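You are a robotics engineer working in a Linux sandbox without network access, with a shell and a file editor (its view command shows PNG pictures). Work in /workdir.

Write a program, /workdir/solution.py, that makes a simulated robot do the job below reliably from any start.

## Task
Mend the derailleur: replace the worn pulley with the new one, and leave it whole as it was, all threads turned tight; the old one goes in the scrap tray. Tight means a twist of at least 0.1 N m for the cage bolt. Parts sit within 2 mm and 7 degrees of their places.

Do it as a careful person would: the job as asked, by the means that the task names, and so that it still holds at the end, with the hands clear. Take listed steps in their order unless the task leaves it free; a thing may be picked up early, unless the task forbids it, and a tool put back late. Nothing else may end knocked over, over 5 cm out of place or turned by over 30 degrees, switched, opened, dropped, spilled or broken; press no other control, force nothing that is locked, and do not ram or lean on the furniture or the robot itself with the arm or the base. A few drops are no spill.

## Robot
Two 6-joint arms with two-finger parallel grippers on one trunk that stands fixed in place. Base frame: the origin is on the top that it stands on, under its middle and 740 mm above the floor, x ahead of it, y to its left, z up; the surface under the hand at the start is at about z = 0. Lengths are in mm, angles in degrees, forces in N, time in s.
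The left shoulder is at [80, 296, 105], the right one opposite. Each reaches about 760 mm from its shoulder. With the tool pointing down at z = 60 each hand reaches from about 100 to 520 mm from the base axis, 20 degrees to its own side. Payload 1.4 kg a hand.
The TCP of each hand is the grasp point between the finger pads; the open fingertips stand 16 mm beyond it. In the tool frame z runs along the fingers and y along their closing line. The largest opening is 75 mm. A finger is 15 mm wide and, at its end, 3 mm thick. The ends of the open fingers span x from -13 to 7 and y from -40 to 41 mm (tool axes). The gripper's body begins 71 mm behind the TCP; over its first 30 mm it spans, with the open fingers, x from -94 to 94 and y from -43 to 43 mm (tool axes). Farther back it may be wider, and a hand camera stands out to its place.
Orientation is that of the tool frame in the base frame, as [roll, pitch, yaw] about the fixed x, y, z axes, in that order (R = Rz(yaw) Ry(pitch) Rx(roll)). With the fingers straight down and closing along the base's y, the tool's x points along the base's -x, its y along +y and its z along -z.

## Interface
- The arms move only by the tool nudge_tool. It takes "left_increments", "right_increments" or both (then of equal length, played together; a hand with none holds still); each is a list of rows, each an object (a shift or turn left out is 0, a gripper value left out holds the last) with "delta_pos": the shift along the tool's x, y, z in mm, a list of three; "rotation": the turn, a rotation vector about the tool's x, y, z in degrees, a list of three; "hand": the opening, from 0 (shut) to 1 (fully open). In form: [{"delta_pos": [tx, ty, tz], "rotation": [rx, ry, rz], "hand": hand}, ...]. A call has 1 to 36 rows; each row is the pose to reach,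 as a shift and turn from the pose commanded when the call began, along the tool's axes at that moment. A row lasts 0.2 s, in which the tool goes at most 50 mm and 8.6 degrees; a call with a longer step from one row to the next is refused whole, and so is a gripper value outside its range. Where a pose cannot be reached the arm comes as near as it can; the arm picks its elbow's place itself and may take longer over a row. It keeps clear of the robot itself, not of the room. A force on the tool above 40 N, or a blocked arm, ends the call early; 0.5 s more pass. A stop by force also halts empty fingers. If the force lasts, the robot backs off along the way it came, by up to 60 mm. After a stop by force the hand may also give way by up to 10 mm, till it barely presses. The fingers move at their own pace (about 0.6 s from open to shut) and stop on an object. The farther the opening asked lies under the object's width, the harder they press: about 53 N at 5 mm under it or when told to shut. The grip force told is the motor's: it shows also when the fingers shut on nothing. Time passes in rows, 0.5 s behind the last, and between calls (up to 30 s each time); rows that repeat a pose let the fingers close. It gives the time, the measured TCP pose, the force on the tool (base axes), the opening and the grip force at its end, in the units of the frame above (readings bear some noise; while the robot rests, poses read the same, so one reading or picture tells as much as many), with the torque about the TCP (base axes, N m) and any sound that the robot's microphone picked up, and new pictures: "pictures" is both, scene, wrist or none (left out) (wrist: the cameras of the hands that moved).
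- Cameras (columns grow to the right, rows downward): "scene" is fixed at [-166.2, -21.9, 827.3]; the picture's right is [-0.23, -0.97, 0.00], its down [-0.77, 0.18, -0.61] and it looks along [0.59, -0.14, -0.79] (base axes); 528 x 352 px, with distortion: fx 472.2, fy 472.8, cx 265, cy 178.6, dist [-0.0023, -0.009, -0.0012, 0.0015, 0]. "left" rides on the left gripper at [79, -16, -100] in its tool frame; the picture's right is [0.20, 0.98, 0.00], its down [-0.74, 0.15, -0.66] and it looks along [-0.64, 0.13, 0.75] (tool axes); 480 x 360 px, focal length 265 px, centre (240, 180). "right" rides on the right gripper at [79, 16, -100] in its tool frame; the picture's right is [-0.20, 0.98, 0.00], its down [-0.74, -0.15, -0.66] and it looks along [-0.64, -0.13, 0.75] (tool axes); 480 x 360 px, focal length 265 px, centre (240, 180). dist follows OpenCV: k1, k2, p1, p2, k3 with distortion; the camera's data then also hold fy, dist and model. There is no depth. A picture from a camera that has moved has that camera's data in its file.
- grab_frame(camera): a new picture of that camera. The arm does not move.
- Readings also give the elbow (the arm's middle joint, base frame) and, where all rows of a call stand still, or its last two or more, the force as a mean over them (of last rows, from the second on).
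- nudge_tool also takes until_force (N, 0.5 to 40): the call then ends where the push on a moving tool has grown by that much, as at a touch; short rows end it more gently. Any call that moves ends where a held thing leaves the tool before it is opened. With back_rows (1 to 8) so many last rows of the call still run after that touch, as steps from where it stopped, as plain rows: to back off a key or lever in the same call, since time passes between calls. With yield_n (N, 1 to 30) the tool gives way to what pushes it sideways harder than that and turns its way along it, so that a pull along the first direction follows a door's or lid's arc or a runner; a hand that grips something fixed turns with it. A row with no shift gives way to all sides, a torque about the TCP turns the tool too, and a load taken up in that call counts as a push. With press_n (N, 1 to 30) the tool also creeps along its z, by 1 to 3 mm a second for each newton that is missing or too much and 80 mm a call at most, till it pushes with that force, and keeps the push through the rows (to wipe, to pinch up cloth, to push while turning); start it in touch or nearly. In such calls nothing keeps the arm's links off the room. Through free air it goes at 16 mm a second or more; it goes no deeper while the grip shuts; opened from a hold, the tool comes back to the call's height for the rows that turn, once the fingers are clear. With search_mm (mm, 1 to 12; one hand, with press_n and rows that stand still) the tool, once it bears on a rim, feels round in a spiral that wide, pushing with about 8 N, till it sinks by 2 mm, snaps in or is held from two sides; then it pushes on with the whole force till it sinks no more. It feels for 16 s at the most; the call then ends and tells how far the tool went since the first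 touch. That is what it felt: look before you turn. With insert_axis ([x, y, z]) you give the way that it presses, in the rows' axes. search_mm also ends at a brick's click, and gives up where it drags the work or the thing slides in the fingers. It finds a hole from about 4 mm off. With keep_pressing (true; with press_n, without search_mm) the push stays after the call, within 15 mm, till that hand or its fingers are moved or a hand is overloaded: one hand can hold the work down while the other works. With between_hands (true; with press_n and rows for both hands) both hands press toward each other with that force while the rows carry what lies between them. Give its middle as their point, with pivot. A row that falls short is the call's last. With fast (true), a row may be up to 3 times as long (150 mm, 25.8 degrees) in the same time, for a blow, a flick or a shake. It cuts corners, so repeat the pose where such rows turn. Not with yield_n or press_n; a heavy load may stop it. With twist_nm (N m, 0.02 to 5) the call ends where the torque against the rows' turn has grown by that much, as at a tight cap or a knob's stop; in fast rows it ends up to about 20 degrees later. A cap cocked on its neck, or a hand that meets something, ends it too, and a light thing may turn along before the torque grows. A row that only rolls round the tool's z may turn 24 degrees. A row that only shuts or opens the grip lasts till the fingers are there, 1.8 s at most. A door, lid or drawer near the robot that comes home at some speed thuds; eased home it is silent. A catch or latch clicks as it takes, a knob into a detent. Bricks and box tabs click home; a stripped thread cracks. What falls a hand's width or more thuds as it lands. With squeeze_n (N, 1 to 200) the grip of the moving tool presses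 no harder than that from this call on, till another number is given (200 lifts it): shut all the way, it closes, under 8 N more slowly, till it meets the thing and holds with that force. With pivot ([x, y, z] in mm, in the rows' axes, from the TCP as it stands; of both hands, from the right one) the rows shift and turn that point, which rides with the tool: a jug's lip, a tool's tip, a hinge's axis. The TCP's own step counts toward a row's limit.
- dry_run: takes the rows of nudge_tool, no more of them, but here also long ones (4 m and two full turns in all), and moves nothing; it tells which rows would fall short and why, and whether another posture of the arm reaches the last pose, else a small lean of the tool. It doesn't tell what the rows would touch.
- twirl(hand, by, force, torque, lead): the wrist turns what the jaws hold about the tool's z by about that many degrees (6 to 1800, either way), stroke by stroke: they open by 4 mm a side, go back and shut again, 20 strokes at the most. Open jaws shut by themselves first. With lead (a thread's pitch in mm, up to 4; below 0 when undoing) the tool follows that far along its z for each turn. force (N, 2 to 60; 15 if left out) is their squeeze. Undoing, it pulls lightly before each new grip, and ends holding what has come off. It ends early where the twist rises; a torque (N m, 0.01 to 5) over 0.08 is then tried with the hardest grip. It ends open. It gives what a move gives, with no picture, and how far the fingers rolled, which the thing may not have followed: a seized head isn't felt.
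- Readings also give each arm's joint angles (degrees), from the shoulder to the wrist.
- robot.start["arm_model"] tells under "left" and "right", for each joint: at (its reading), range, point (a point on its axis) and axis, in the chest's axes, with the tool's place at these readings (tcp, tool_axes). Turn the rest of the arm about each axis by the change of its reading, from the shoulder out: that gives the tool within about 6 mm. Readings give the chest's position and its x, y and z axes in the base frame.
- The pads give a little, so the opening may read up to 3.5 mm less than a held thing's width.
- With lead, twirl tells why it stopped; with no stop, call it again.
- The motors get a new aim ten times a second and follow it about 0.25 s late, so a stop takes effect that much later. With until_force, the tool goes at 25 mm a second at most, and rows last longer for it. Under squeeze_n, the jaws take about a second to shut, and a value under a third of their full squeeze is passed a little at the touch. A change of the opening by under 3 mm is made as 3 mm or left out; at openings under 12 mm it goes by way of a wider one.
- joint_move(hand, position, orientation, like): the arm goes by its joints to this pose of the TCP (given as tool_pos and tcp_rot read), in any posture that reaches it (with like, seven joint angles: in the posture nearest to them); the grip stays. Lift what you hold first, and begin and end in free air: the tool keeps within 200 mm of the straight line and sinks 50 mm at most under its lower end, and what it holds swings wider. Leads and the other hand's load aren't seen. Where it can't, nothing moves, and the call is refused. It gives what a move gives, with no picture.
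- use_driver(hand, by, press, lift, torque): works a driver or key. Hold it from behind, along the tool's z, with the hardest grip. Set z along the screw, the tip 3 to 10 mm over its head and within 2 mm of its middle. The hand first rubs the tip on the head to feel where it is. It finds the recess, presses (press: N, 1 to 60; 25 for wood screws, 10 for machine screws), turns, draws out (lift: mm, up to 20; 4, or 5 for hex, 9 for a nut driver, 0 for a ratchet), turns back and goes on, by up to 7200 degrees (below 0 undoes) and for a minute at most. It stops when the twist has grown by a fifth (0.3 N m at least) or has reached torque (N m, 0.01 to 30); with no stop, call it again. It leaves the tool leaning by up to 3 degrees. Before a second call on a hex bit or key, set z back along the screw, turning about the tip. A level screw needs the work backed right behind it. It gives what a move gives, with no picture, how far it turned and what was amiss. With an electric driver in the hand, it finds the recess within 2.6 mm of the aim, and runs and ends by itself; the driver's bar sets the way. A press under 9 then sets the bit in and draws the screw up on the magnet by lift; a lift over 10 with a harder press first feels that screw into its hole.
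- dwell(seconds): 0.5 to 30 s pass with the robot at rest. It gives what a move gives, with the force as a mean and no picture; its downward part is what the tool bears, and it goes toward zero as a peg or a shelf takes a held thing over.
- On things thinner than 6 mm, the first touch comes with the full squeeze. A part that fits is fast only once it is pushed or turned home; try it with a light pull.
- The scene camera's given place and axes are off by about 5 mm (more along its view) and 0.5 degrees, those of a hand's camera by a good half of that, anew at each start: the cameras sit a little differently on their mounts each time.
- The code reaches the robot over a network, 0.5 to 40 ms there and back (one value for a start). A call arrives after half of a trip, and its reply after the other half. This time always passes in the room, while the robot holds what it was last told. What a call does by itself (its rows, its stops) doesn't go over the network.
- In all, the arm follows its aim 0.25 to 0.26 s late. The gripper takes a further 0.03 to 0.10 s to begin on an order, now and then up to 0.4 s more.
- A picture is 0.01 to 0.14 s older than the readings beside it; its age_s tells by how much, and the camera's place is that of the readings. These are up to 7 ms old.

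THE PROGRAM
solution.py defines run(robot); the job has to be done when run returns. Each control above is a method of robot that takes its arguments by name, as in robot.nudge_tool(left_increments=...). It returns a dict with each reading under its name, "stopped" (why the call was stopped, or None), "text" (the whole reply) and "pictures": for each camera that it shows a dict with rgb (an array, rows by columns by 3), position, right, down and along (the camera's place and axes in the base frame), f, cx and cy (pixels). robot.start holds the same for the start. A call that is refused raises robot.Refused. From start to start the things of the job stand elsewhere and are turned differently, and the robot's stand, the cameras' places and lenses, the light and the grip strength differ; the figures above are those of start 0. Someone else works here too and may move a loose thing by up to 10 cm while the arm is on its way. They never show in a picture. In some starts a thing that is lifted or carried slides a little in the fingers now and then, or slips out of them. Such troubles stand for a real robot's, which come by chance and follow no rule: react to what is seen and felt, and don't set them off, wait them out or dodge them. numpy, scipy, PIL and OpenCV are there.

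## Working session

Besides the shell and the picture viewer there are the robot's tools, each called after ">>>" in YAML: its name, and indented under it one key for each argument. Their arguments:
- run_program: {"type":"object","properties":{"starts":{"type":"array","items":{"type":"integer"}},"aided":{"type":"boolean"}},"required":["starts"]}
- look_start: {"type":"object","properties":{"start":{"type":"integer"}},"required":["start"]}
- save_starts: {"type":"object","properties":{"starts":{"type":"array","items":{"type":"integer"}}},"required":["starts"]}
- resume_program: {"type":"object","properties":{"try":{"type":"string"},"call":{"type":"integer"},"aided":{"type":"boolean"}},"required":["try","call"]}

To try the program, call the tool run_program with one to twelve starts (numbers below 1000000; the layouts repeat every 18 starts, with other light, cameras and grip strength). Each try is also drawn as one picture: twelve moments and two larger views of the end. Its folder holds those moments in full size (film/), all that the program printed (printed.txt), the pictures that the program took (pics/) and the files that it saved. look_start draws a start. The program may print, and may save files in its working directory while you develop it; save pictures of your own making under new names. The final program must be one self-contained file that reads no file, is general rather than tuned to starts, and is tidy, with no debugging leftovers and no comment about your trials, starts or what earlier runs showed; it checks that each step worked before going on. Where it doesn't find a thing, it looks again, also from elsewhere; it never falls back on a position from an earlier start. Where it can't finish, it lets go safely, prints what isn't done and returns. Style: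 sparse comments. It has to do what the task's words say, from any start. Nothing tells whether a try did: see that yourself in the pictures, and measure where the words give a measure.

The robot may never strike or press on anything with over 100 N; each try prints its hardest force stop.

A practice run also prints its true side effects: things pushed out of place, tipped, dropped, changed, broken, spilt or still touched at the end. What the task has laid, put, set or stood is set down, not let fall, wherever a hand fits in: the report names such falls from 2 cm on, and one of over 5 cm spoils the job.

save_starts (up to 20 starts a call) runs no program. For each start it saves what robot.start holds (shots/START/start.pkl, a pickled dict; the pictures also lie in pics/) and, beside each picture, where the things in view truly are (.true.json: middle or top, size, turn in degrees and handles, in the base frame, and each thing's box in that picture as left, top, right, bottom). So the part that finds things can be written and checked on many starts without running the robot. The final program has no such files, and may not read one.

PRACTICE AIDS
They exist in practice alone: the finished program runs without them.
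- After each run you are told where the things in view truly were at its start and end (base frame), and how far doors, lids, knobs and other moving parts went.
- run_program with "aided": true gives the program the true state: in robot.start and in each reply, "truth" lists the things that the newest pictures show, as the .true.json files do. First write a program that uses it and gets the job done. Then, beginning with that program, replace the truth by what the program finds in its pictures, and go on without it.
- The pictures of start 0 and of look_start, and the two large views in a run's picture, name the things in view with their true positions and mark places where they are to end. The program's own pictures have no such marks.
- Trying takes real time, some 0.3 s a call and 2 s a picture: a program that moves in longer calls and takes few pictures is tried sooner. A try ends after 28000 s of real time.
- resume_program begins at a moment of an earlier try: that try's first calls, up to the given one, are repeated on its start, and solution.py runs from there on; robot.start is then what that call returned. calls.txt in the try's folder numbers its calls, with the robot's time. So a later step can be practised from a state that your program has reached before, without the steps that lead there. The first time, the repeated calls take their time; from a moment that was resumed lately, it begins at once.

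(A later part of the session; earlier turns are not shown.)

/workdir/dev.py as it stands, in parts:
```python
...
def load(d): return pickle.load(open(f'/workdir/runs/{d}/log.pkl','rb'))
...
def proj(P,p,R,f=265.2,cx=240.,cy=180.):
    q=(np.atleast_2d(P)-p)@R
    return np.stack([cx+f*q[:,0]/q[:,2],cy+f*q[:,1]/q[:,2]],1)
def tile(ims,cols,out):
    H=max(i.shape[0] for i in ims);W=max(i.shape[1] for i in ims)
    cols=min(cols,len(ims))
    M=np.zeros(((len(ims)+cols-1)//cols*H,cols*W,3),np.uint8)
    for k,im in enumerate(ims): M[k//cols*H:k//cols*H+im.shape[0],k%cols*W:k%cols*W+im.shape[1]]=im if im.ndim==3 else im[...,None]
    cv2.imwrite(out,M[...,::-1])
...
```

```bash
mkdir -p /workdir/src; cd /workdir/src; cat > a_geom.py <<'EOF'
"""Replaces a derailleur's worn pulley with the right hand, guided by its hand camera."""
import cv2
import numpy as np
from scipy.spatial.transform import Rotation

UP = np.array([0., 0., 1.])
TIP = 16.0
OPEN = 75.0
CAMERA_POS = np.array([79., 16., -100.])
CAMERA_ROT = Rotation.from_matrix(np.array(
    [[-0.2021, 0.9794, 0.0], [-0.7383, -0.1524, -0.657], [-0.6434, -0.1328, 0.7539]]).T).as_matrix()


class Trouble(Exception):
    pass


def turn(vector):
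    return Rotation.from_rotvec(vector, degrees=True).as_matrix()


def turn_vector(matrix):
    return Rotation.from_matrix(matrix).as_rotvec(degrees=True)


def spin(angle):
    return turn([0, 0, angle])


def unit(v):
    return np.asarray(v, float) / (np.linalg.norm(v) + 1e-12)


def heading(v):
    return float(np.degrees(np.arctan2(v[1], v[0])))


def wrap(angle, period=360.0):
    return (angle + period / 2) % period - period / 2


def down(yaw):
    """Fingers down; the camera then looks toward the heading yaw."""
    return spin(yaw) @ np.diag([-1., 1., -1.])


class Pose:
    def __init__(self, p=(0, 0, 0), R=np.eye(3)):
        self.p, self.R = np.array(p, float), np.array(R, float)

    def __matmul__(self, other):
        return Pose(self.p + self.R @ other.p, self.R @ other.R)

    def __call__(self, points):
        return np.asarray(points, float) @ self.R.T + self.p

    def inverse(self):
        return Pose(-self.R.T @ self.p, self.R.T)

    def plus(self, step):
        """Shifted by step[:3] and turned on the spot by step[3:6], both in the outer axes."""
        return Pose(self.p + step[:3], turn(step[3:6]) @ self.R)

    def minus(self, other):
        return np.r_[self.p - other.p, turn_vector(self.R @ other.R.T)]

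    def shifted(self, by):
        return Pose(self.p + by, self.R)

    def raised(self, by):
        return Pose(self.p + UP * by, self.R)

    def at_height(self, z):
        return Pose([self.p[0], self.p[1], z], self.R)

    @property
    def tilt(self):
        return float(np.degrees(np.arccos(min(1.0, abs(self.R[2, 2])))))


# ---------------------------------------------------------------- outlines

BRIGHT, DARK = np.full(3, 1 / 3), np.full(3, -1 / 3)
STEEL_ON_BLUE = np.array([0.6, 0.3, 0.0])
BLUE_ON_TABLE = np.array([-0.8, 0.0, 0.4])
RED = np.array([0.5, -0.3, -0.3])


class Edges:
    """Points on outlines that run anticlockwise, with tangents and the colour step from outside to inside.
    A walled point is the top of a side wall, and only counts where that wall is turned away."""

    def __init__(self, points, tangents, step, name, walled=True):
        n = len(points)
        self.points, self.tangents = np.asarray(points, float), np.asarray(tangents, float)
        self.step = np.broadcast_to(step, (n, 3))
        self.name = np.broadcast_to(np.asarray(name, object), n)
        self.walled = np.broadcast_to(walled, n)

    def fields(self):
        return self.points, self.tangents, self.step, self.name, self.walled

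    def __add__(self, other):
        return Edges(*(np.concatenate(pair) for pair in zip(self.fields(), other.fields())))

    def __getitem__(self, which):
        return Edges(*(field[which] for field in self.fields()))

    def placed(self, pose):
        return Edges(pose(self.points), self.tangents @ pose.R.T, self.step, self.name, self.walled)


def join(parts):
    parts = list(parts)
    return sum(parts[1:], parts[0])


def path(corners, counts, step, name, walled=True, trim=0.1):
    corners = np.asarray(corners, float)
    points, tangents = [], []
    for a, b, n in zip(corners[:-1], corners[1:], np.broadcast_to(counts, len(corners) - 1)):
        for k in range(n):
            points.append(a + (b - a) * (trim + (1 - 2 * trim) * (k + 0.5) / n))
            tangents.append(unit(b - a))
    return Edges(points, tangents, step, name, walled)


def arc(centre, radius, n, step, name, walled=True, span=(0, 360)):
    a = np.radians(span[0] + (span[1] - span[0]) * (np.arange(n) + 0.5) / n)
    return Edges(np.c_[np.cos(a), np.sin(a), 0 * a] * radius + centre,
                 np.c_[-np.sin(a), np.cos(a), 0 * a], step, name, walled)


def hexagon(centre, flat, n, step, name):
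    a = np.radians(30 + 60 * np.arange(7))
    return path(np.c_[np.cos(a), np.sin(a), 0 * a] * flat / 0.866 + centre, n, step, name, trim=0.15)


def teeth(z, tip, tip_half, root_half, step, name):
    tooth = path([[20, -root_half, z], [tip, -tip_half, z], [tip, tip_half, z], [20, root_half, z]],
                 [2, 1, 2], step, name, trim=0.15)
    return join(tooth.placed(Pose(R=spin(k * TOOTH))) for k in range(11))


# The derailleur's frame: origin on the table under the guide pulley, x toward the other pulley.
TOOTH = 360 / 11
SPAN = 72.0
PULLEY_Z, PLATE_Z, HEAD_Z, RIB_Z = 62.0, 76.0, 81.0, 87.0
STAND = join([hexagon([x, y, 10.2], 4.4, 2, STEEL_ON_BLUE, 'screw') for x in (-38, 59.7) for y in (28.3, 91.2)]
             + [hexagon([18, 78, 47.35], 6.4, 3, BRIGHT, 'knuckle'),
                path([[-49, 16.9, 6.6], [71.2, 16.9, 6.6], [71.2, 102.2, 6.6], [-49, 102.2, 6.6], [-49, 16.9, 6.6]],
                     14, BLUE_ON_TABLE, 'base', trim=0.03)])
STAND_COVER = [(64, (0, 0), (0, 0), 26), (60, (0, 0), (SPAN, 0), 11), (58, (-17, 14), (-17, 14), 16),
               (45, (-17, 14), (18, 78), 15), (32, (-17, 14), (18, 78), 16), (20, (18, 78), (18, 78), 13),
               (38, (18, 78), (46, 88), 5)]
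# Pulleys have their origin at the foot of the bore, the plate at the middle of its top face.
GUIDE = teeth(6.65, 26.1, 1.8, 2.76, BRIGHT, 'guide')
WORN = teeth(6.5, 24.7, 0.73, 1.54, DARK, 'worn')
PLATE = join([arc([-SPAN / 2, 0, 0], 14.7, 30, BRIGHT, 'plate', span=(37, 323)),
              arc([SPAN / 2, 0, 0], 14.7, 30, BRIGHT, 'plate', span=(-143, 143)),
              path([[-20, -7.8, 0], [20, -7.8, 0]], 12, BRIGHT, 'plate', trim=0),
              path([[20, 7.8, 0], [-20, 7.8, 0]], 12, BRIGHT, 'plate', trim=0)])
PLATE_COVER = [(-1, (-36, 0), (-36, 0), 16), (-1, (36, 0), (36, 0), 16), (-1, (-36, 0), (36, 0), 9)] + [
    (z, (-11, 0), (11, 0), 3.5) for z in (4, 8, 11)]
PLATE_SEAT = Pose([SPAN / 2, 0, PLATE_Z])
FLANGE = arc([0, 0, 0.6], 6.67, 24, DARK, 'flange', walled=False)
# The finger on the tool's +y side, shut: far root, far tip, near tip, outer tip, knee, shoulder.
FINGER = np.array([[-51.1, 1.87, -37.4], [-6.6, 0, 15.2], [5.45, 0.2, 15.95], [6.14, 2.64, 16.1],
                   [6.2, 7.45, -11.3], [6.4, 23.6, -50.3]])


def covered(points, eye, cover):
    """Which points lie behind level capsules, each given as height, two ends and radius."""
    hidden = np.zeros(len(points), bool)
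    for z, a, b, radius in cover:
        t = (z - points[:, 2]) / (eye[2] - points[:, 2])
        crossing = points[:, :2] + t[:, None] * (eye[:2] - points[:, :2]) - a
        d = np.subtract(b, a)
        along = np.clip(crossing @ d / (d @ d + 1e-9), 0, 1)
        hidden |= (t > 1e-3) & (np.linalg.norm(crossing - along[:, None] * d, axis=1) < radius)
    return hidden


def moved_cover(cover, pose):
    return [(pose([*a, z])[2], pose([*a, z])[:2], pose([*b, z])[:2], r) for z, a, b, r in cover]


def finger_edges(width):
    parts = []
    for side in (-1, 1):
        corners = (FINGER + [0, width / 2, 0]) * [1, side, 1]
        corners[0] = corners[1] + 0.7 * (corners[0] - corners[1])
        far = int(width > (15 if side < 0 else 50))
        part = path(corners, [40 * far, 6 * far, 2 * (width > 8), 14, 24], DARK, 'finger', False, 0.08)
        part.tangents = part.tangents * -side
        parts.append(part)
    return join(parts)

EOF
cat > b_vision.py <<'EOF'

# ---------------------------------------------------------------- fitting outlines to pictures

class Picture:
    def __init__(self, data, width=OPEN):
        self.rgb = np.asarray(data['rgb'])
        self.image = cv2.GaussianBlur(self.rgb.astype(np.float32), (0, 0), 0.7)
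        self.f, self.centre = float(data['f']), np.array([data['cx'], data['cy']], float)
        self.width = width
        self.blocked = np.zeros(self.rgb.shape[:2], np.uint8)
        self.camera = None

    def pixels(self, points):
        """Of points in the camera's frame."""
        return self.centre + self.f * points[..., :2] / np.maximum(points[..., 2:], 1.0)

    def project(self, points):
        return self.pixels(self.camera.inverse()(points))

    def on_plane(self, pixel, z):
        ray = self.camera.R @ np.r_[(np.asarray(pixel) - self.centre) / self.f, 1]
        return self.camera.p + ray * (z - self.camera.p[2]) / min(ray[2], -1e-3)

    def colours(self, pixels, order=cv2.INTER_CUBIC):
        at = (pixels - 0.5).astype(np.float32)
        return cv2.remap(self.image, at[..., 0], at[..., 1], order, borderMode=cv2.BORDER_REPLICATE)

    def free(self, pixels):
        size = np.array(self.blocked.shape[::-1])
        at = np.clip(pixels, 0, size - 1).astype(int)
        return ((pixels > 3) & (pixels < size - 3)).all(-1) & (self.blocked[at[..., 1], at[..., 0]] == 0)

    def block(self, points, margin=3):
        """Masks the hull of points in the camera's frame."""
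        hull = cv2.convexHull(np.round(self.pixels(points)).astype(np.int32))
        cv2.fillConvexPoly(self.blocked, hull, 1)
        cv2.polylines(self.blocked, [hull], True, 1, 2 * margin)

    def block_fingers(self, mount):
        body = np.vstack([FINGER, [[6, 26, -70], [-55, 0, -60], [6, 0, -62]]]) + [0, self.width / 2, -TIP]
        for side in (-1, 1):
            for piece in ([0, 1, 2, 3, 4, 8], [0, 4, 5, 6, 7, 8]):
                self.block(mount.inverse()(body[piece] * [1, side, 1]))
        self.blocked[int(self.centre[1] + 0.39 * self.f):] = 1

    def outline(self, edges, view, cover=()):
        """Pixels, outward normals and visibility of edges whose frame lies at view in the camera's."""
        pixels = self.pixels(view(edges.points))
        along = self.pixels(view(edges.points + 0.1 * edges.tangents)) - pixels
        along /= np.linalg.norm(along, axis=1, keepdims=True) + 1e-12
        eye = view.inverse().p
        sight = eye - edges.points
        facing = (edges.tangents[:, 1] * sight[:, 0] - edges.tangents[:, 0] * sight[:, 1]) / sight[:, 2]
        seen = self.free(pixels) & ~covered(edges.points, eye, cover) & (~edges.walled | (facing < 0.08))
        return pixels, along[:, ::-1] * [-1, 1], seen

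    def find_steps(self, pixels, normals, step, reach):
        """Offsets along the normals to the best colour steps, and their strengths."""
        s = np.arange(-reach - 1, reach + 1.01, 0.5)
        line = pixels[:, None] + s[None, :, None] * normals[:, None]
        across = (normals[:, ::-1] * [1, -1])[:, None]
        profile = np.einsum('nsc,nc->ns', sum(self.colours(line + k * across) for k in (-0.7, 0, 0.7)) / 3, step)
        slope = profile[:, :-2] - profile[:, 2:]
        left, middle, right, s = slope[:, :-2], slope[:, 1:-1], slope[:, 2:], s[2:-2]
        score = np.where((middle >= left) & (middle >= right), middle * np.exp(-0.6 * (s / reach) ** 2), 0)
        best = np.arange(len(pixels)), score.argmax(1)
        bend = np.minimum(left[best] - 2 * middle[best] + right[best], -1e-6)
        offset = s[best[1]] + np.clip(0.25 * (left[best] - right[best]) / bend, -0.5, 0.5)
        return offset, np.where(score[best] > 0, middle[best], 0)

    def match(self, pixels, normals, step, shifts):
        """How well an outline agrees with the picture at each of the shifts, from -1 to 1."""
        at = pixels[None] + shifts[:, None]
        change = self.colours(at - 1.3 * normals, cv2.INTER_LINEAR) - self.colours(at + 1.3 * normals, cv2.INTER_LINEAR)
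        return (np.tanh(np.einsum('knc,nc->kn', change, step) / 35) * self.free(at)).mean(1)


def pixel_grid(reach, pitch=1.0):
    s = np.arange(-reach, reach + 0.01, pitch)
    return np.stack(np.meshgrid(s, s), -1).reshape(-1, 2)


class Fit:
    """Least squares for parameters x, from the prior x = 0 with the given covariance.
    layout(x) lists (picture, edges, view, cover) for all that is to be matched."""
    NOISE = 0.3

    def __init__(self, layout, covariance, search=0, reaches=(3, 2, 1.5, 1.5)):
        self.layout = layout
        self.prior = np.linalg.inv(covariance)
        self.x = np.zeros(len(covariance))
        self.information = np.zeros_like(self.prior)
        self.names, self.good = np.zeros(0, object), np.zeros(0, bool)
        shift = self.best_shift(search) if search else 0.0
        for reach in reaches:
            self.improve(reach, shift)
            shift = 0.0
        self.covariance = np.linalg.inv(self.prior + self.information)

    def best_shift(self, search):
        shifts = pixel_grid(search, 1.0 if search < 10 else 1.5)
        total = -0.02 * (shifts ** 2).sum(1) / search ** 2
        for picture, edges, view, cover in self.layout(self.x):
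            pixels, normals, seen = picture.outline(edges, view, cover)
            if seen.any():
                total = total + seen.sum() / 100 * picture.match(pixels[seen], normals[seen], edges.step[seen], shifts)
        return shifts[total.argmax()]

    def pixels(self, x):
        return np.vstack([picture.pixels(view(edges.points)) for picture, edges, view, _ in self.layout(x)])

    def improve(self, reach, shift):
        rows = []
        for picture, edges, view, cover in self.layout(self.x):
            pixels, normals, seen = picture.outline(edges, view, cover)
            pixels = pixels + shift
            offset, strength = picture.find_steps(pixels, normals, edges.step, reach)
            rows.append((pixels + offset[:, None] * normals, normals, seen & picture.free(pixels), strength,
                         np.sign(edges.step.sum(1).round(2)), edges.name))
        found, normals, seen, strength, glare, names = (np.concatenate(column) for column in zip(*rows))
        now = self.pixels(self.x)
        slopes = np.stack([((self.pixels(self.x + 0.01 * d) - now) * normals).sum(1) / 0.01
                           for d in np.eye(len(self.x))] + [glare], 1)
        gap = ((found - now) * normals).sum(1)
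        # The last unknown is how far bright things spread over dark ones.
        prior = np.pad(self.prior, (0, 1))
        prior[-1, -1] = 1 / 0.2 ** 2
        trust = seen * np.clip((strength - 5) / 8, 0, 1)
        noise = max(self.NOISE, reach / 5)
        weight = trust / noise ** 2
        for _ in range(5):
            normal = slopes.T @ (slopes * weight[:, None])
            step = np.linalg.solve(normal + prior, slopes.T @ (weight * gap) - prior @ np.r_[self.x, 0])
            miss = gap - slopes @ step
            weight = trust / noise ** 2 / (1 + (miss / (1.5 * noise)) ** 2) ** 2
        self.x = self.x + step[:-1]
        self.information = normal[:-1, :-1] - np.outer(normal[:-1, -1], normal[-1, :-1]) / (normal + prior)[-1, -1]
        self.names, self.good = names[seen], ((trust > 0.3) & (abs(miss) < 0.6))[seen]

    def count(self, *names):
        return int(self.good[np.isin(self.names, names)].sum() if names else self.good.sum())

    def share(self, *names):
        return self.count(*names) / max(1, np.isin(self.names, names).sum() if names else len(self.good))


def spread(*sigmas):
    return np.diag(np.square(np.hstack(sigmas), dtype=float))


def find_mount(pictures):
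    """The camera's pose in the fingertips' frame, from the outlines of the fingers."""
    nominal = Pose(CAMERA_POS - [0, 0, TIP], CAMERA_ROT)
    fingers = [finger_edges(picture.width).placed(Pose([0, 0, -TIP])) for picture in pictures]
    start = nominal
    for search, reaches in ((16, (5, 4, 3)), (0, (3, 2, 1.5, 1.5))):
        fit = Fit(lambda x: [(picture, edges, start.plus(x).inverse(), ()) for picture, edges in zip(pictures, fingers)],
                  spread([4] * 3, [0.2] * 3), search, reaches)
        start = Pose(start.plus(fit.x).p, nominal.R) if search else start.plus(fit.x)
    return start, fit.share()

EOF
cat > c_arm.py <<'EOF'

# ---------------------------------------------------------------- the arm

class Chain:
    JOINTS = [0, 1, 3, 4, 5, 6]

    def __init__(self, start):
        model, chest = start['arm_model']['right'], np.array(start['chest position'])
        self.at, self.limits, points, axes = (np.array(model[key], float)[self.JOINTS]
                                              for key in ('at', 'range', 'point', 'axis'))
        self.points, self.axes = points + chest, axes / np.linalg.norm(axes, axis=1, keepdims=True)
        tool = Rotation.from_matrix(np.array(model['tool_axes']).T).as_matrix()
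        self.tip = Pose(model['tcp'] + chest, tool) @ Pose([0, 0, TIP])
        self.foot = self.points[0] * [1, 1, 0]

    def forward(self, q):
        """The fingertips' pose and its slopes by the joint angles."""
        link, joints = Pose(), []
        for point, axis, angle in zip(self.points, self.axes, q - self.at):
            joints.append((link(point), link.R @ axis))
            R = cv2.Rodrigues(axis * np.radians(angle))[0]
            link = link @ Pose(point - R @ point, R)
        tip = link @ self.tip
        points, axes = (np.array(column) for column in zip(*joints))
        return tip, np.hstack([np.radians(np.cross(axes, tip.p - points)), axes]).T

    def solve(self, goal):
        """Joint angles for a pose, and by how many degrees they keep clear of their ends."""
        base = heading(goal.p - self.foot)
        q = np.array([base, 25, 80, 65, 90, wrap(base - heading(-goal.R[:, 0]))])
        for _ in range(25):
            tip, slopes = self.forward(q)
            miss = goal.minus(tip)
            if abs(miss).max() < 0.05:
                ends = np.minimum(q - self.limits[:, 0], self.limits[:, 1] - q)
                return q, min(ends.min(), q[2] - 20)
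            step = np.linalg.solve(slopes.T @ slopes + 1e-3 * np.eye(6), slopes.T @ miss)
            q = q + step / max(1, abs(step).max() / 15)
        return q, -90.0


class Arm:
    """The right arm. Poses are those of the fingertips' middle; what the motors read is corrected by
    offsets that are learnt from pictures of the derailleur."""
    PLAY = np.array([0.13, 0.06, 0.06, 0.08, 0.1, 0.12])

    def __init__(self, robot):
        self.robot, self.reply = robot, robot.start
        self.chain = Chain(robot.start)
        self.mount = Pose(CAMERA_POS - [0, 0, TIP], CAMERA_ROT)
        self.offsets = np.zeros(18)
        self.doubt = spread([0.5, 0.7, 0.7, 1.2, 1.2, 1.5], [4, 4, 4], [1, 1, 2.5], [1.2] * 3, [0.7] * 3)
        self.play = np.zeros(6)

    @property
    def reading(self):
        R = Rotation.from_euler('xyz', self.reply['right_tcp_rot'], degrees=True).as_matrix()
        return Pose(self.reply['right_tool_pos'], R) @ Pose([0, 0, TIP])

    @property
    def joints(self):
        return np.array(self.reply['right_joint angles'])[Chain.JOINTS]

    @property
    def width(self):
        return float(self.reply['right_width'])

    @property
    def force(self):
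        return np.array(self.reply['right_contact_force'])

    @property
    def pose(self):
        return self.reading.plus(self.sensitivity(self.joints) @ self.offsets + self.play)

    def sensitivity(self, q):
        tip, slopes = self.chain.forward(q)
        lever = np.radians(np.cross(np.eye(3), tip.p - self.chain.foot - [300, 0, 80])).T
        none = np.zeros((3, 3))
        return np.hstack([slopes, np.block([[np.eye(3), lever, tip.R, none], [none, np.eye(3), none, tip.R]])])

    def play_spread(self):
        slopes = self.chain.forward(self.joints)[1] * self.PLAY
        return slopes @ slopes.T + spread([0.12] * 3, [0.05] * 3)

    def uncertainty(self):
        A = self.sensitivity(self.joints)
        return A @ self.doubt @ A.T + self.play_spread()

    def learn(self, pose, covariance):
        A = self.sensitivity(self.joints)
        gain = self.doubt @ A.T @ np.linalg.inv(A @ self.doubt @ A.T + self.play_spread() + covariance)
        self.offsets = self.offsets + gain @ (pose.minus(self.reading) - A @ self.offsets)
        self.doubt = self.doubt - gain @ A @ self.doubt + 1e-4 * np.eye(18)

    def believe(self, pose):
        self.play = pose.minus(self.reading) - self.sensitivity(self.joints) @ self.offsets

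    def as_read(self, goal):
        return goal.plus(-self.sensitivity(self.chain.solve(goal)[0]) @ self.offsets - self.play)

    def room(self, goal):
        return self.chain.solve(self.as_read(goal))[1]

    def picture(self):
        picture = Picture(self.robot.grab_frame(camera='right')['pictures']['right'], self.width)
        picture.camera = self.pose @ self.mount
        picture.block_fingers(self.mount)
        return picture

    def nudge(self, steps, width=None, **options):
        """Plays steps, each a shift of the fingertips and a turn about them in the base's axes."""
        R = self.reading.R
        rows = []
        for step in steps:
            rotation = R.T @ step[3:]
            shift = R.T @ step[:3] + TIP * (UP - turn(rotation) @ UP)
            rows.append({'delta_pos': shift.tolist(), 'rotation': rotation.tolist()})
            if width is not None:
                rows[-1]['hand'] = float(np.clip(width / OPEN, 0, 1))
        self.reply = self.robot.nudge_tool(right_increments=rows, **options)
        return self.reply

    def step(self, by, width=None, pace=25.0, hold=0, **options):
        by = np.r_[by, 0, 0, 0][:6].astype(float)
        n = int(min(36 - hold, max(np.linalg.norm(by[:3]) / pace, np.linalg.norm(by[3:]) / 7.5) + 1))
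        return self.nudge([by * min(k, n) / n for k in range(1, n + hold + 1)], width, **options)

    def move(self, goal, width=None, **options):
        if np.abs(goal.minus(self.pose)).max() > 12:
            self.play = np.zeros(6)
        return self.step(self.as_read(goal).minus(self.reading), width, **options)

    def settle(self, goal, within=0.4, tries=8):
        """Corrects for the joints' friction until the pose is reached."""
        for _ in range(tries):
            miss = goal.minus(self.pose)
            if np.linalg.norm(miss[:3] * [1, 1, 0.7]) < within and np.linalg.norm(miss[3:]) < 0.8:
                return True
            self.move(goal)
        return False

    def fingers(self, width, **options):
        return self.step(np.zeros(6), width, hold=2, **options)

EOF
cat > ../build.py <<'EOF'
import sys
parts=['a_geom.py','b_vision.py','c_arm.py']+sys.argv[1:]
open('/workdir/solution.py','w').write(''.join(open('/workdir/src/'+p).read() for p in parts).rstrip()+'\n')
EOF
cat > x_base.py <<'EOF'

import pickle
np.set_printoptions(suppress=True, precision=2, linewidth=200)
KEEP = ('stopped', 'text', 'pictures', 'truth', 'arm_model')
class Exp:
    def __init__(self, robot, state=None):
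        self.robot = robot; self.log = []
        if state:
            s = pickle.load(open(state, 'rb'))
            robot.start['arm_model'] = s['model']
        self.arm = Arm(robot)
        self.model = robot.start['arm_model']
        self.present = dict(plate=True, worn=True, bolt0=True, bolt1=True)
        if state:
            self.D = Pose(*s['D']); self.arm.mount = Pose(*s['mount']); self.arm.offsets = s['offsets']; self.arm.doubt = s['doubt']
    def save(self, name='state.pkl'):
        a = self.arm
        pickle.dump(dict(model=self.model, D=(self.D.p, self.D.R), mount=(a.mount.p, a.mount.R), offsets=a.offsets, doubt=a.doubt), open(name, 'wb'))
        pickle.dump(self.log, open('log.pkl', 'wb'))
    def scene(self):
        e = STAND + GUIDE.placed(Pose([0, 0, PULLEY_Z], spin(180))); cover = list(STAND_COVER)
        if self.present['worn']: e = e + WORN.placed(Pose([SPAN, 0, PULLEY_Z], spin(180))); cover.append((64, (SPAN, 0), (SPAN, 0), 25))
        if self.present['plate']: e = e + PLATE.placed(PLATE_SEAT); cover += moved_cover(PLATE_COVER, PLATE_SEAT)
        for i in (0, 1):
            if self.present[f'bolt{i}']: e = e + FLANGE.placed(Pose([i * SPAN, 0, PLATE_Z])); cover.append((HEAD_Z, (i * SPAN, 0), (i * SPAN, 0), 4.3))
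        return e, cover
    def look(self, search=4, learn=True, tag=''):
        a = self.arm; pic = a.picture(); e, cover = self.scene()
        a.play = np.zeros(6); prior = a.pose
        fit = Fit(lambda x: [(pic, e, (prior.plus(x) @ a.mount).inverse() @ self.D, cover)], a.uncertainty() * (4 if learn else 16), search, (5, 4, 3, 2, 1.5, 1.5) if search > 8 else (3, 2, 1.5, 1.5))
        pose = prior.plus(fit.x)
        if learn and fit.count() > 50: a.learn(pose, fit.covariance * 4)
        a.believe(pose)
        c = self.D.inverse() @ pose @ a.mount
        self.log.append(dict(tag=tag, rgb=pic.rgb, cam=(c.p, c.R), mount=(a.mount.p, a.mount.R), width=a.width, reply={k: v for k, v in a.reply.items() if k not in KEEP}))
        print(f'  look {len(self.log) - 1} {tag}: n {fit.count()} share {fit.share():.2f} corr', fit.x, 'sd', np.sqrt(np.diag(fit.covariance))[:3], 'at', self.where())
    def where(self):
        p = self.D.inverse() @ self.arm.pose; yaw = heading(-p.R[:, 0])
        return np.r_[p.p, turn_vector(p.R @ down(yaw).T)[:2], yaw]
    def at(self, x, y, z, yaw): return self.D @ Pose([x, y, z], down(yaw))
    def say(self, tag):
        r = self.arm.reply
        extra = [l for l in r['text'].split('\n') if not l.startswith(('left_', 'right_', 'chest', 'time_s'))]
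        print(f"{r['time_s']:.1f} {tag}:", self.where(), 'F', r['right_contact_force'], 'M', r['right_wrist_torque'], 'w', r['right_width'], r['right_finger_force'], r['stopped'] or '', extra or '')
    def truth(self, *names):
        r = self.robot.grab_frame(camera='right')
        for t in r['truth']:
            if 'centre' in t and any(n in t['name'] for n in names): print('   truth', t['name'], self.D.inverse()(t['centre']), t['yaw'], t['tilt'], t['foot_top_z'])
    def begin(self):
        a = self.arm
        T = {t['name']: np.array(t['centre']) for t in self.robot.start['truth'] if 'centre' in t}
        self.D = Pose(T['guide pulley'] * [1, 1, 0], spin(-45))
        pics = [Picture(self.robot.start['pictures']['right'], a.width)]
        a.move(self.at(60, 0, 118, 45), 20)
        a.fingers(20)
        pics.append(Picture(self.robot.grab_frame(camera='right')['pictures']['right'], a.width))
        a.mount, share = find_mount(pics)
        print('mount', a.mount.p, share)
        self.look(18)
        for x, y, yaw in ((30, -20, 0), (20, -10, 90), (60, -10, 130), (72, 0, 45)):
            a.move(self.at(x, y, 105, yaw)); self.look(6)
    def servo(self, goal, n=2):
        for _ in range(n):
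            self.arm.move(goal); self.arm.settle(goal); self.look()
EOF
cat > x1.py <<'EOF'

def run(robot):
    X = Exp(robot); a = X.arm
    X.begin()
    a.fingers(16)
    X.servo(X.at(72, 0, 85, 45)); X.save()
    a.step([0, 0, -14], pace=1, until_force=4); X.say('touch'); X.look(learn=False)
    a.step([0, 0, 0], hold=2); X.say('rest')
    a.fingers(0); X.say('grip'); X.look(learn=False)
    X.truth('bolt')
    for k in range(3):
        a.reply = robot.twirl(hand='right', by=-540, force=50, lead=-0.7); X.say('twirl'); X.look(learn=False); X.truth('bolt')
    X.save('end.pkl')
EOF
cd ..; python3 build.py x_base.py x1.py; python3 - <<'EOF'
import pickle,time,numpy as np
from solution import *
for i in range(18):
    d=pickle.load(open(f'shots/{i}/start.pkl','rb'));t=time.time()
    m,s=find_mount([Picture(d['pictures']['right'],d['right_width'])]); print(i,m.p-CAMERA_POS+[0,0,16],round(s,2),round(time.time()-t,2))
c=Chain(d);t=time.time();print(c.solve(Pose([366,-228,100],down(30))),time.time()-t)
EOF
```

```text
0 [-2.99  3.24  4.14] 0.92 0.03
1 [-6.16  1.24  5.85] 0.95 0.03
2 [ 0.33 -1.14  4.81] 0.9 0.02
3 [ 4.1   4.   -0.22] 0.96 0.02
4 [-4.59  0.4   4.33] 0.98 0.02
5 [ 1.   -0.8  -0.93] 0.94 0.02
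6 [-2.36 -0.67  2.37] 0.98 0.02
7 [ 0.22  1.08 -1.2 ] 0.98 0.02
8 [-0.81 -1.3  -3.75] 0.98 0.02
9 [-5.52 -0.44  3.13] 0.98 0.02
10 [ 2.56  3.28 -2.94] 0.94 0.02
11 [ 2.85  2.97 -3.74] 0.99 0.02
12 [-2.73 -0.61 -0.8 ] 0.99 0.02
13 [ 0.96  2.09 -4.21] 0.94 0.02
14 [ 0.05  0.55 -1.1 ] 0.97 0.02
15 [ 1.49 -1.94 -1.62] 0.99 0.02
16 [ 3.25  1.86 -5.15] 0.97 0.02
17 [-1.22 -0.32  2.9 ] 0.97 0.02
(array([ 15.28,  18.67,  84.83,  76.5 ,  90.  , -14.73]), np.float64(11.499983135277475)) 0.0015366077423095703
```

>>> run_program:
  starts: [1]
  aided: true

```text
start 1: the program ran to its end; ended at 238 s after 48 calls; force stops 0; side effects: mech plate is still touched; picture: runs/005_start1/film.png
truly, at the start (base frame, mm): guide pulley middle [341.0, -203.0, 67.0], turned -45.0 degrees; new pulley middle [360.0, -281.0, 5.0], turned -11.0 degrees; cage plate middle [366.0, -228.0, 80.0], turned -45.0 degrees; cage bolt middle [341.0, -202.0, 75.0], turned -45.0 degrees; cage bolt middle [392.0, -253.0, 75.0], turned -45.0 degrees; worn pulley middle [392.0, -254.0, 67.0], turned -45.0 degrees; scrap tray top [225.0, -30.0, 4.0], turned -45.0 degrees; derailleur parts board middle [564.0, -419.0, 26.0], turned -66.0 degrees; hex driver middle [629.0, -467.0, 84.0], turned -66.0 degrees; scrap tray middle [225.0, -30.0, 13.0], turned -45.0 degrees; derailleur leaflet middle [567.0, 33.0, 133.0], turned -36.0 degrees
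truly, at the end (base frame, mm): guide pulley middle [341.0, -203.0, 67.0], turned -45.0 degrees; new pulley middle [360.0, -281.0, 5.0], turned -11.0 degrees; cage plate middle [366.0, -228.0, 80.0], turned -45.0 degrees; cage bolt middle [341.0, -202.0, 75.0], turned -45.0 degrees; cage bolt middle [392.0, -253.0, 78.0], turned -120.0 degrees; worn pulley middle [392.0, -254.0, 67.0], turned -45.0 degrees; scrap tray top [225.0, -30.0, 4.0], turned -45.0 degrees; derailleur parts board middle [564.0, -419.0, 26.0], turned -66.0 degrees; scrap tray middle [225.0, -30.0, 13.0], turned -45.0 degrees; hex driver middle [629.0, -467.0, 84.0], turned -66.0 degrees; derailleur leaflet middle [567.0, 33.0, 133.0], turned -36.0 degrees
.03 0.09] at [72.71  0.16 86.17  0.12 -0.13 45.17]
29.8 touch: [72.29 -1.21 76.57 -0.01  0.01 45.07] F [-0.8, -0.5, 0.0] M [-0.02, 0.01, -0.05] w 16.3 0.0 stopped in row 15 (right hand): the force on the tool changed by as much as was asked; the commanded pose now lies on the row's line, as far along as the tool got ["right joints allow a turn about the tool's z of: [110.0, -130.0]", "stopped in row 15 (right hand): the force on the tool changed by as much as was asked; the commanded pose now lies on the row's line, as far along as the tool got"]
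  look 7 : n 93 share 0.72 corr [ 0.17  0.03  0.09 -0.08 -0.08 -0.09] sd [0.04 0.03 0.08] at [71.99 -0.61 76.82  0.01 -0.12 45.11]
30.9 rest: [72.06 -0.54 76.82  0.01 -0.12 45.11] F [-0.7, -0.1, 0.6] M [0.0, 0.02, 0.01] w 16.3 0.1  ["right joints allow a turn about the tool's z of: [110.0, -130.0]"]
32.3 grip: [71.9  -0.38 76.81  0.09 -0.05 45.01] F [0.2, 0.2, 0.0] M [0.0, -0.11, -0.03] w 11.8 51.7  ["right joints allow a turn about the tool's z of: [110.0, -130.0]"]
  look 8 : n 89 share 0.72 corr [ 0.11  0.26  0.04 -0.02  0.02 -0.  ] sd [0.05 0.04 0.08] at [71.7  -0.26 76.76  0.06  0.07 45.09]
   truth cage bolt [-0.71  0.71 75.  ] -45.0 0 [68.0, 81.0]
   truth cage bolt [71.42  0.71 75.  ] -45.0 0 [68.0, 81.0]
101.3 twirl: [ 70.84   0.57  77.06  -0.66   0.59 152.59] F [0.4, 0.2, -0.1] M [0.06, 0.01, 0.02] w 74.9 0.1  ['fingers rolled: -470.0', 'strokes: 4']
  look 9 : n 94 share 0.73 corr [ 0.41 -0.32  0.08  0.19  0.   -0.04] sd [0.04 0.14 0.19] at [ 71.46   0.36  77.11  -0.5    0.73 152.55]
   truth cage bolt [-0.71  0.71 75.  ] -45.0 0 [68.0, 81.0]
   truth cage bolt [71.42  0.71 76.  ] 63.0 0 [69.0, 82.0]
188.1 twirl: [ 71.21   0.33  77.3   -0.59   1.14 151.95] F [-1.0, -0.4, 0.2] M [0.03, 0.03, -0.02] w 74.6 0.0  ['fingers rolled: -361.0', 'strokes: 4']
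  look 10 : n 80 share 0.62 corr [ 0.59 -0.34  0.28  0.05  0.01  0.08] sd [0.06 0.15 0.21] at [ 71.35   0.45  77.5   -0.7    1.04 152.07]
   truth cage bolt [-0.71  0.71 75.  ] -45.0 0 [68.0, 81.0]
   truth cage bolt [71.42  0.71 76.  ] 61.0 0 [70.0, 83.0]
238.2 twirl: [ 73.11   0.28  77.16  -1.28   2.   151.27] F [0.5, 0.9, 0.5] M [-0.01, 0.0, -0.01] w 19.8 0.0  ['fingers rolled: -540.0', 'strokes: 4']
  look 11 : n 37 share 0.51 corr [ 0.6  -0.67 -0.71  0.89  0.41 -0.03] sd [0.07 0.15 0.22] at [ 73.35   0.05  76.17  -0.96   2.88 151.16]
   truth cage bolt [-0.71  0.71 75.  ] -45.0 0 [68.0, 81.0]
   truth cage bolt [71.42  0.71 78.  ] -120.0 0 [71.0, 84.0]
```

```bash
cd /workdir; head -12 runs/005_start1/printed.txt | cut -c1-200; cat >> dev.py <<'EOF'
def show(run,idx,pt=(72,0,78),half=(70,50),s=4,cols=4,out='/workdir/tmp/m.png',name='log.pkl',gamma=.75):
    L=pickle.load(open(f'/workdir/runs/{run}/{name}','rb'));ims=[]
    for i in (idx if idx is not None else range(len(L))):
        e=L[i]; c=proj(np.array(pt,float),*e['cam'])[0].astype(int) if pt is not None else np.array([232,150])
        c=np.clip(c,half,[480-half[0],360-half[1]])
        im=(255*(e['rgb'][c[1]-half[1]:c[1]+half[1],c[0]-half[0]:c[0]+half[0]]/255.)**gamma).astype(np.uint8)
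        im=cv2.resize(im,None,fx=s,fy=s,interpolation=cv2.INTER_CUBIC);cv2.putText(im,f"{i} {e.get('tag','')}",(3,14),0,.5,(255,255,0));ims.append(im)
    tile(ims,cols,out)
EOF
python3 -c "
from dev import *
show('005_start1',[6,7,8,9,10,11],cols=3)"
```

```text
mount [  72.84   17.13 -110.17] 0.9765100671140939
  look 0 : n 163 share 0.86 corr [ 0.33 -1.81  0.76 -0.41  0.05  2.5 ] sd [0.06 0.05 0.09] at [ 63.04  -1.56 116.86  -0.4   -0.05  47.6 ]
  look 1 : n 119 share 0.80 corr [-1.21  2.34  0.35 -0.09 -0.1   0.28] sd [0.05 0.07 0.16] at [ 25.68 -18.32 106.75  -0.09  -0.14   0.47]
  look 2 : n 123 share 0.81 corr [-0.11  0.93 -0.54 -0.17 -0.25 -0.14] sd [0.07 0.05 0.09] at [ 21.    -9.98 104.01   0.16  -0.44  89.09]
  look 3 : n 111 share 0.87 corr [-0.38  0.52 -0.13  0.14 -0.    0.07] sd [0.08 0.08 0.14] at [ 58.1   -7.88 105.08   0.13   0.14 130.46]
  look 4 : n 137 share 0.82 corr [-0.47  0.53 -0.17 -0.15  0.13  0.14] sd [0.06 0.04 0.09] at [ 70.31  -0.03 105.94   0.08  -0.24  45.34]
  look 5 : n 100 share 0.76 corr [ 0.06  0.03 -0.14  0.1   0.03 -0.09] sd [0.05 0.03 0.08] at [72.41  0.2  85.29  0.19 -0.09 44.84]
  look 6 : n 101 share 0.77 corr [-0.09 -0.76 -0.21 -0.01  0.03 -0.15] sd [0.04 0.03 0.09] at [72.71  0.16 86.17  0.12 -0.13 45.17]
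29.8 touch: [72.29 -1.21 76.57 -0.01  0.01 45.07] F [-0.8, -0.5, 0.0] M [-0.02, 0.01, -0.05] w 16.3 0.0 stopped in row 15 (right hand): the force on the tool changed by as much as was asked; the comma
  look 7 : n 93 share 0.72 corr [ 0.17  0.03  0.09 -0.08 -0.08 -0.09] sd [0.04 0.03 0.08] at [71.99 -0.61 76.82  0.01 -0.12 45.11]
30.9 rest: [72.06 -0.54 76.82  0.01 -0.12 45.11] F [-0.7, -0.1, 0.6] M [0.0, 0.02, 0.01] w 16.3 0.1  ["right joints allow a turn about the tool's z of: [110.0, -130.0]"]
32.3 grip: [71.9  -0.38 76.81  0.09 -0.05 45.01] F [0.2, 0.2, 0.0] M [0.0, -0.11, -0.03] w 11.8 51.7  ["right joints allow a turn about the tool's z of: [110.0, -130.0]"]
```

View /workdir/tmp/m.png

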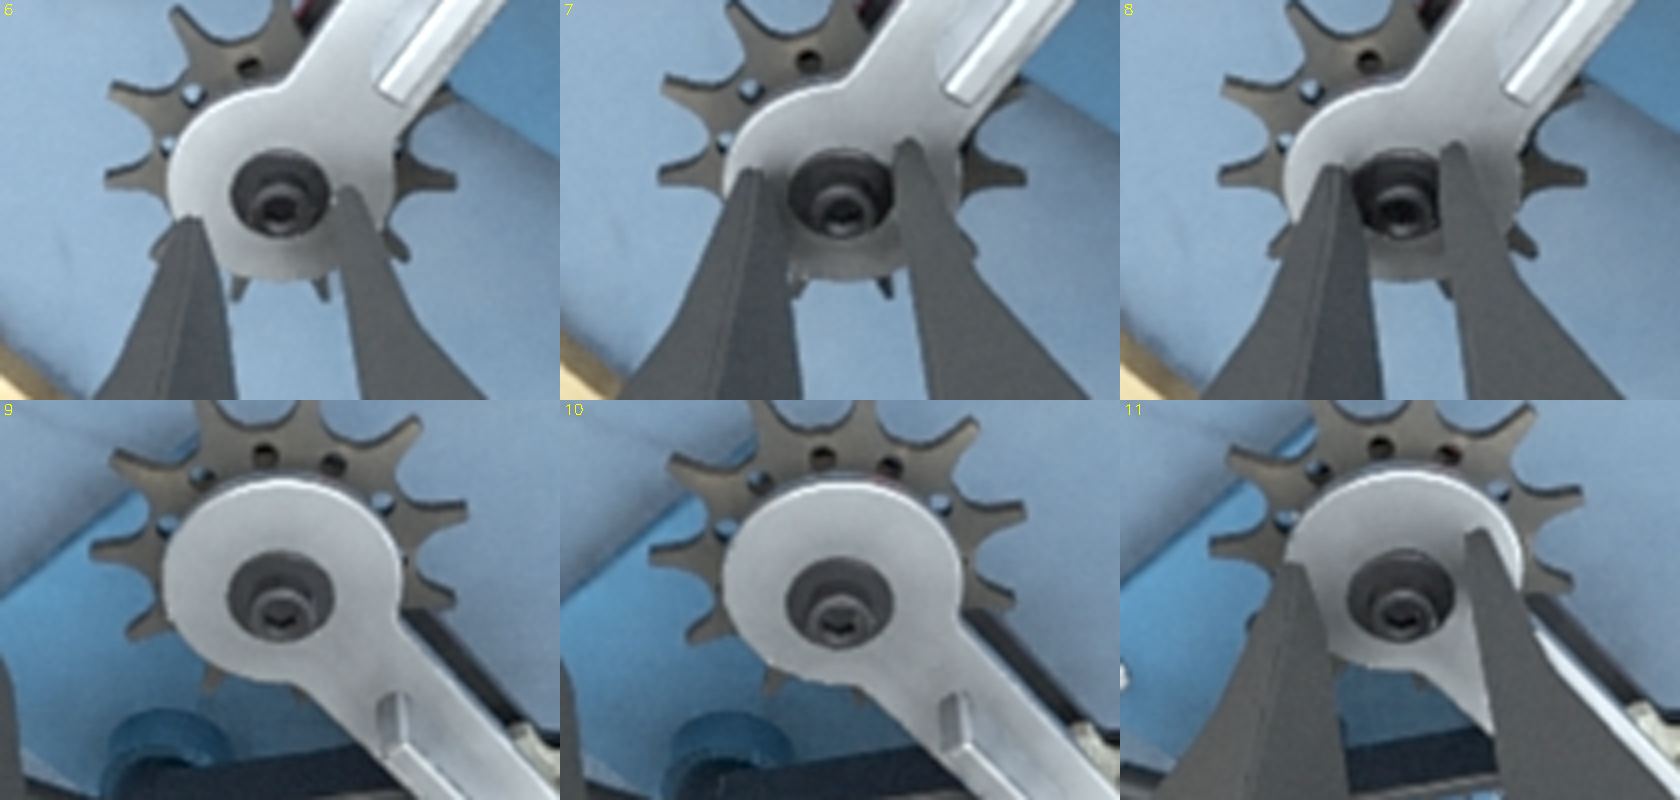

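```bash
cd /workdir/src; cat >> x_base.py <<'EOF'
    def roll(self, x, z, yaw0, yaw1, rise=0, width=None, pace=15, **kw):
        a = self.arm; n = int(abs(yaw1 - yaw0) / pace) + 1
        R0 = a.reading; base = a.as_read(self.at(x, 0, z, yaw0)); steps = []
        for k in range(1, n + 1):
            g = a.as_read(self.at(x, 0, z + rise * k / n, yaw0 + (yaw1 - yaw0) * k / n))
            steps.append(np.r_[g.p - base.p, 0, 0, 0] + np.r_[0, 0, 0, -R0.R[:, 2] * (yaw1 - yaw0) * k / n])
        a.nudge(steps + steps[-1:], width, **kw)
    def bolt_height(self, i):
        a = self.arm; e = self.log[-1]; pic = Picture(dict(rgb=e['rgb'], f=265.2, cx=240, cy=180), a.width); pic.block_fingers(a.mount)
        cam = Pose(*e['cam']); best = None
        for h in (0, 2, 4, 6, 8):
            fit = Fit(lambda x: [(pic, FLANGE, cam.inverse() @ Pose(np.array([i * SPAN, 0, PLATE_Z + h]) + x), ())], spread(0.1, 0.1, 2), 0, (2, 1.5, 1.5))
            if best is None or fit.count() > best[0]: best = fit.count(), fit.x + [0, 0, h]
        print('   bolt', i, best); return best[1][2]
EOF
cat > x2.py <<'EOF'

def run(robot):
    X = Exp(robot, '/workdir/runs/005_start1/end.pkl'); a = X.arm
    X.present['bolt1'] = False
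    a.step([0, 0, 8], 20); X.say('up')
    lo, hi = -55, 155
    X.servo(X.at(72, 0, 85, 150), 1); h = X.bolt_height(1)
    X.roll(72, 85, 150, lo, pace=20); X.say('back')
    for k in range(8):
        X.servo(X.at(72, 0, 84, lo), 1); h = X.bolt_height(1)
        a.move(X.at(72, 0, max(77.3, 75.5 + h), lo)); X.say('down')
        a.fingers(0, squeeze_n=30); X.say('grip')
        X.roll(72, 77, lo, hi, rise=0.47); X.say('rolled')
        X.truth('bolt')
        a.fingers(20); a.step([0, 0, 5]); X.say('open')
        X.roll(72, 84, hi, lo, pace=20); X.say('back')
    X.save('end.pkl')
EOF
cd ..; python3 build.py x_base.py x2.py
```

```text
(no output)
```

>>> resume_program:
  try: "runs/005_start1"
  call: 48
  aided: true

```text
start 1: the program ran to its end; ended at 363 s after 113 calls; force stops 0; side effects: none; picture: runs/006_start1/film.png
truly, at the start (base frame, mm): guide pulley middle [341.0, -203.0, 67.0], turned -45.0 degrees; new pulley middle [360.0, -281.0, 5.0], turned -11.0 degrees; cage plate middle [366.0, -228.0, 80.0], turned -45.0 degrees; cage bolt middle [341.0, -202.0, 75.0], turned -45.0 degrees; cage bolt middle [392.0, -253.0, 75.0], turned -45.0 degrees; worn pulley middle [392.0, -254.0, 67.0], turned -45.0 degrees; scrap tray top [225.0, -30.0, 4.0], turned -45.0 degrees; derailleur parts board middle [564.0, -419.0, 26.0], turned -66.0 degrees; hex driver middle [629.0, -467.0, 84.0], turned -66.0 degrees; scrap tray middle [225.0, -30.0, 13.0], turned -45.0 degrees; derailleur leaflet middle [567.0, 33.0, 133.0], turned -36.0 degrees
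truly, at the end (base frame, mm): guide pulley middle [341.0, -203.0, 67.0], turned -45.0 degrees; new pulley middle [360.0, -281.0, 5.0], turned -11.0 degrees; cage plate middle [366.0, -228.0, 80.0], turned -45.0 degrees; cage bolt middle [341.0, -202.0, 75.0], turned -45.0 degrees; cage bolt middle [392.0, -253.0, 79.0], turned 65.0 degrees; worn pulley middle [392.0, -254.0, 67.0], turned -45.0 degrees; scrap tray top [225.0, -30.0, 4.0], turned -45.0 degrees; derailleur parts board middle [564.0, -419.0, 26.0], turned -66.0 degrees; scrap tray middle [225.0, -30.0, 13.0], turned -45.0 degrees; hex driver middle [629.0, -467.0, 84.0], turned -66.0 degrees; derailleur leaflet middle [567.0, 33.0, 133.0], turned -36.0 degrees
] F [-0.2, -0.9, 0.2] M [-0.02, -0.01, 0.01] w 20.2 0.1  ["right joints allow a turn about the tool's z of: [10.0, -230.0]"]
  look 7 : n 93 share 0.78 corr [-0.06  0.49 -0.2  -0.01  0.02  0.01] sd [0.07 0.07 0.09] at [ 72.66   0.31  83.86   0.12  -0.06 -54.69]
   bolt 1 (21, array([0.2 , 0.07, 4.96]))
335.8 down: [ 71.14  -0.11  79.67  -0.07   0.05 -55.09] F [0.5, 0.3, 0.0] M [0.02, 0.03, 0.0] w 20.2 0.1  ["right joints allow a turn about the tool's z of: [10.0, -230.0]"]
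337.3 grip: [ 71.66   0.12  80.46  -0.02  -0.04 -55.09] F [-0.4, 0.3, 0.5] M [0.04, -0.01, -0.02] w 12.2 29.2  ["right joints allow a turn about the tool's z of: [10.0, -230.0]"]
341.1 rolled: [ 71.16   0.79  79.96   0.17   0.39 154.61] F [1.3, 0.4, 0.6] M [0.03, -0.01, -0.02] w 12.2 29.6  ["right joints allow a turn about the tool's z of: [220.0, -20.0]"]
   truth cage bolt [-0.71  0.71 75.  ] -45.0 0 [68.0, 81.0]
   truth cage bolt [71.42  0.71 80.  ] -145.0 1 [73.0, 86.0]
342.9 open: [ 70.48  -0.31  83.76   0.22   0.25 154.71] F [-0.6, -0.2, 0.3] M [-0.02, -0.02, 0.01] w 20.2 0.0  ["right joints allow a turn about the tool's z of: [220.0, -20.0]"]
345.8 back: [ 71.     0.39  85.28  -0.09   0.27 -54.79] F [0.9, 0.2, -0.1] M [-0.01, 0.02, -0.01] w 20.2 0.0  ["right joints allow a turn about the tool's z of: [10.0, -230.0]"]
  look 8 : n 92 share 0.77 corr [-0.04  0.35  0.09 -0.01  0.03 -0.02] sd [0.07 0.07 0.09] at [ 72.07  -0.08  84.51   0.11  -0.05 -55.01]
   bolt 1 (20, array([0.12, 0.03, 5.55]))
353.0 down: [ 73.21   1.2   84.2    0.41  -0.33 -55.01] F [-0.6, 0.9, -0.2] M [0.0, -0.01, 0.01] w 20.2 0.1  ["right joints allow a turn about the tool's z of: [10.0, -230.0]"]
354.7 grip: [ 71.58   0.15  82.62  -0.05   0.2  -55.11] F [-0.8, -0.4, -0.7] M [-0.01, 0.0, -0.01] w 7.0 42.7  ["right joints allow a turn about the tool's z of: [10.0, -230.0]"]
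358.4 rolled: [ 72.44   0.29  82.6    0.03   0.14 154.69] F [0.8, 1.2, 1.8] M [0.01, 0.03, 0.0] w 7.0 43.4  ["right joints allow a turn about the tool's z of: [220.0, -20.0]"]
   truth cage bolt [-0.71  0.71 75.  ] -45.0 0 [68.0, 81.0]
   truth cage bolt [71.42  0.71 80.  ] 65.0 0 [73.0, 86.0]
360.4 open: [ 71.99   0.69  86.4    0.16  -0.04 154.69] F [-0.1, 0.2, 0.0] M [0.04, -0.02, 0.02] w 19.8 0.0  ["right joints allow a turn about the tool's z of: [220.0, -20.0]"]
363.4 back: [ 73.74   0.6   86.93  -0.25   0.32 -54.81] F [-1.6, 0.0, -0.6] M [0.0, -0.01, -0.03] w 19.8 0.1  ["right joints allow a turn about the tool's z of: [10.0, -230.0]"]
```

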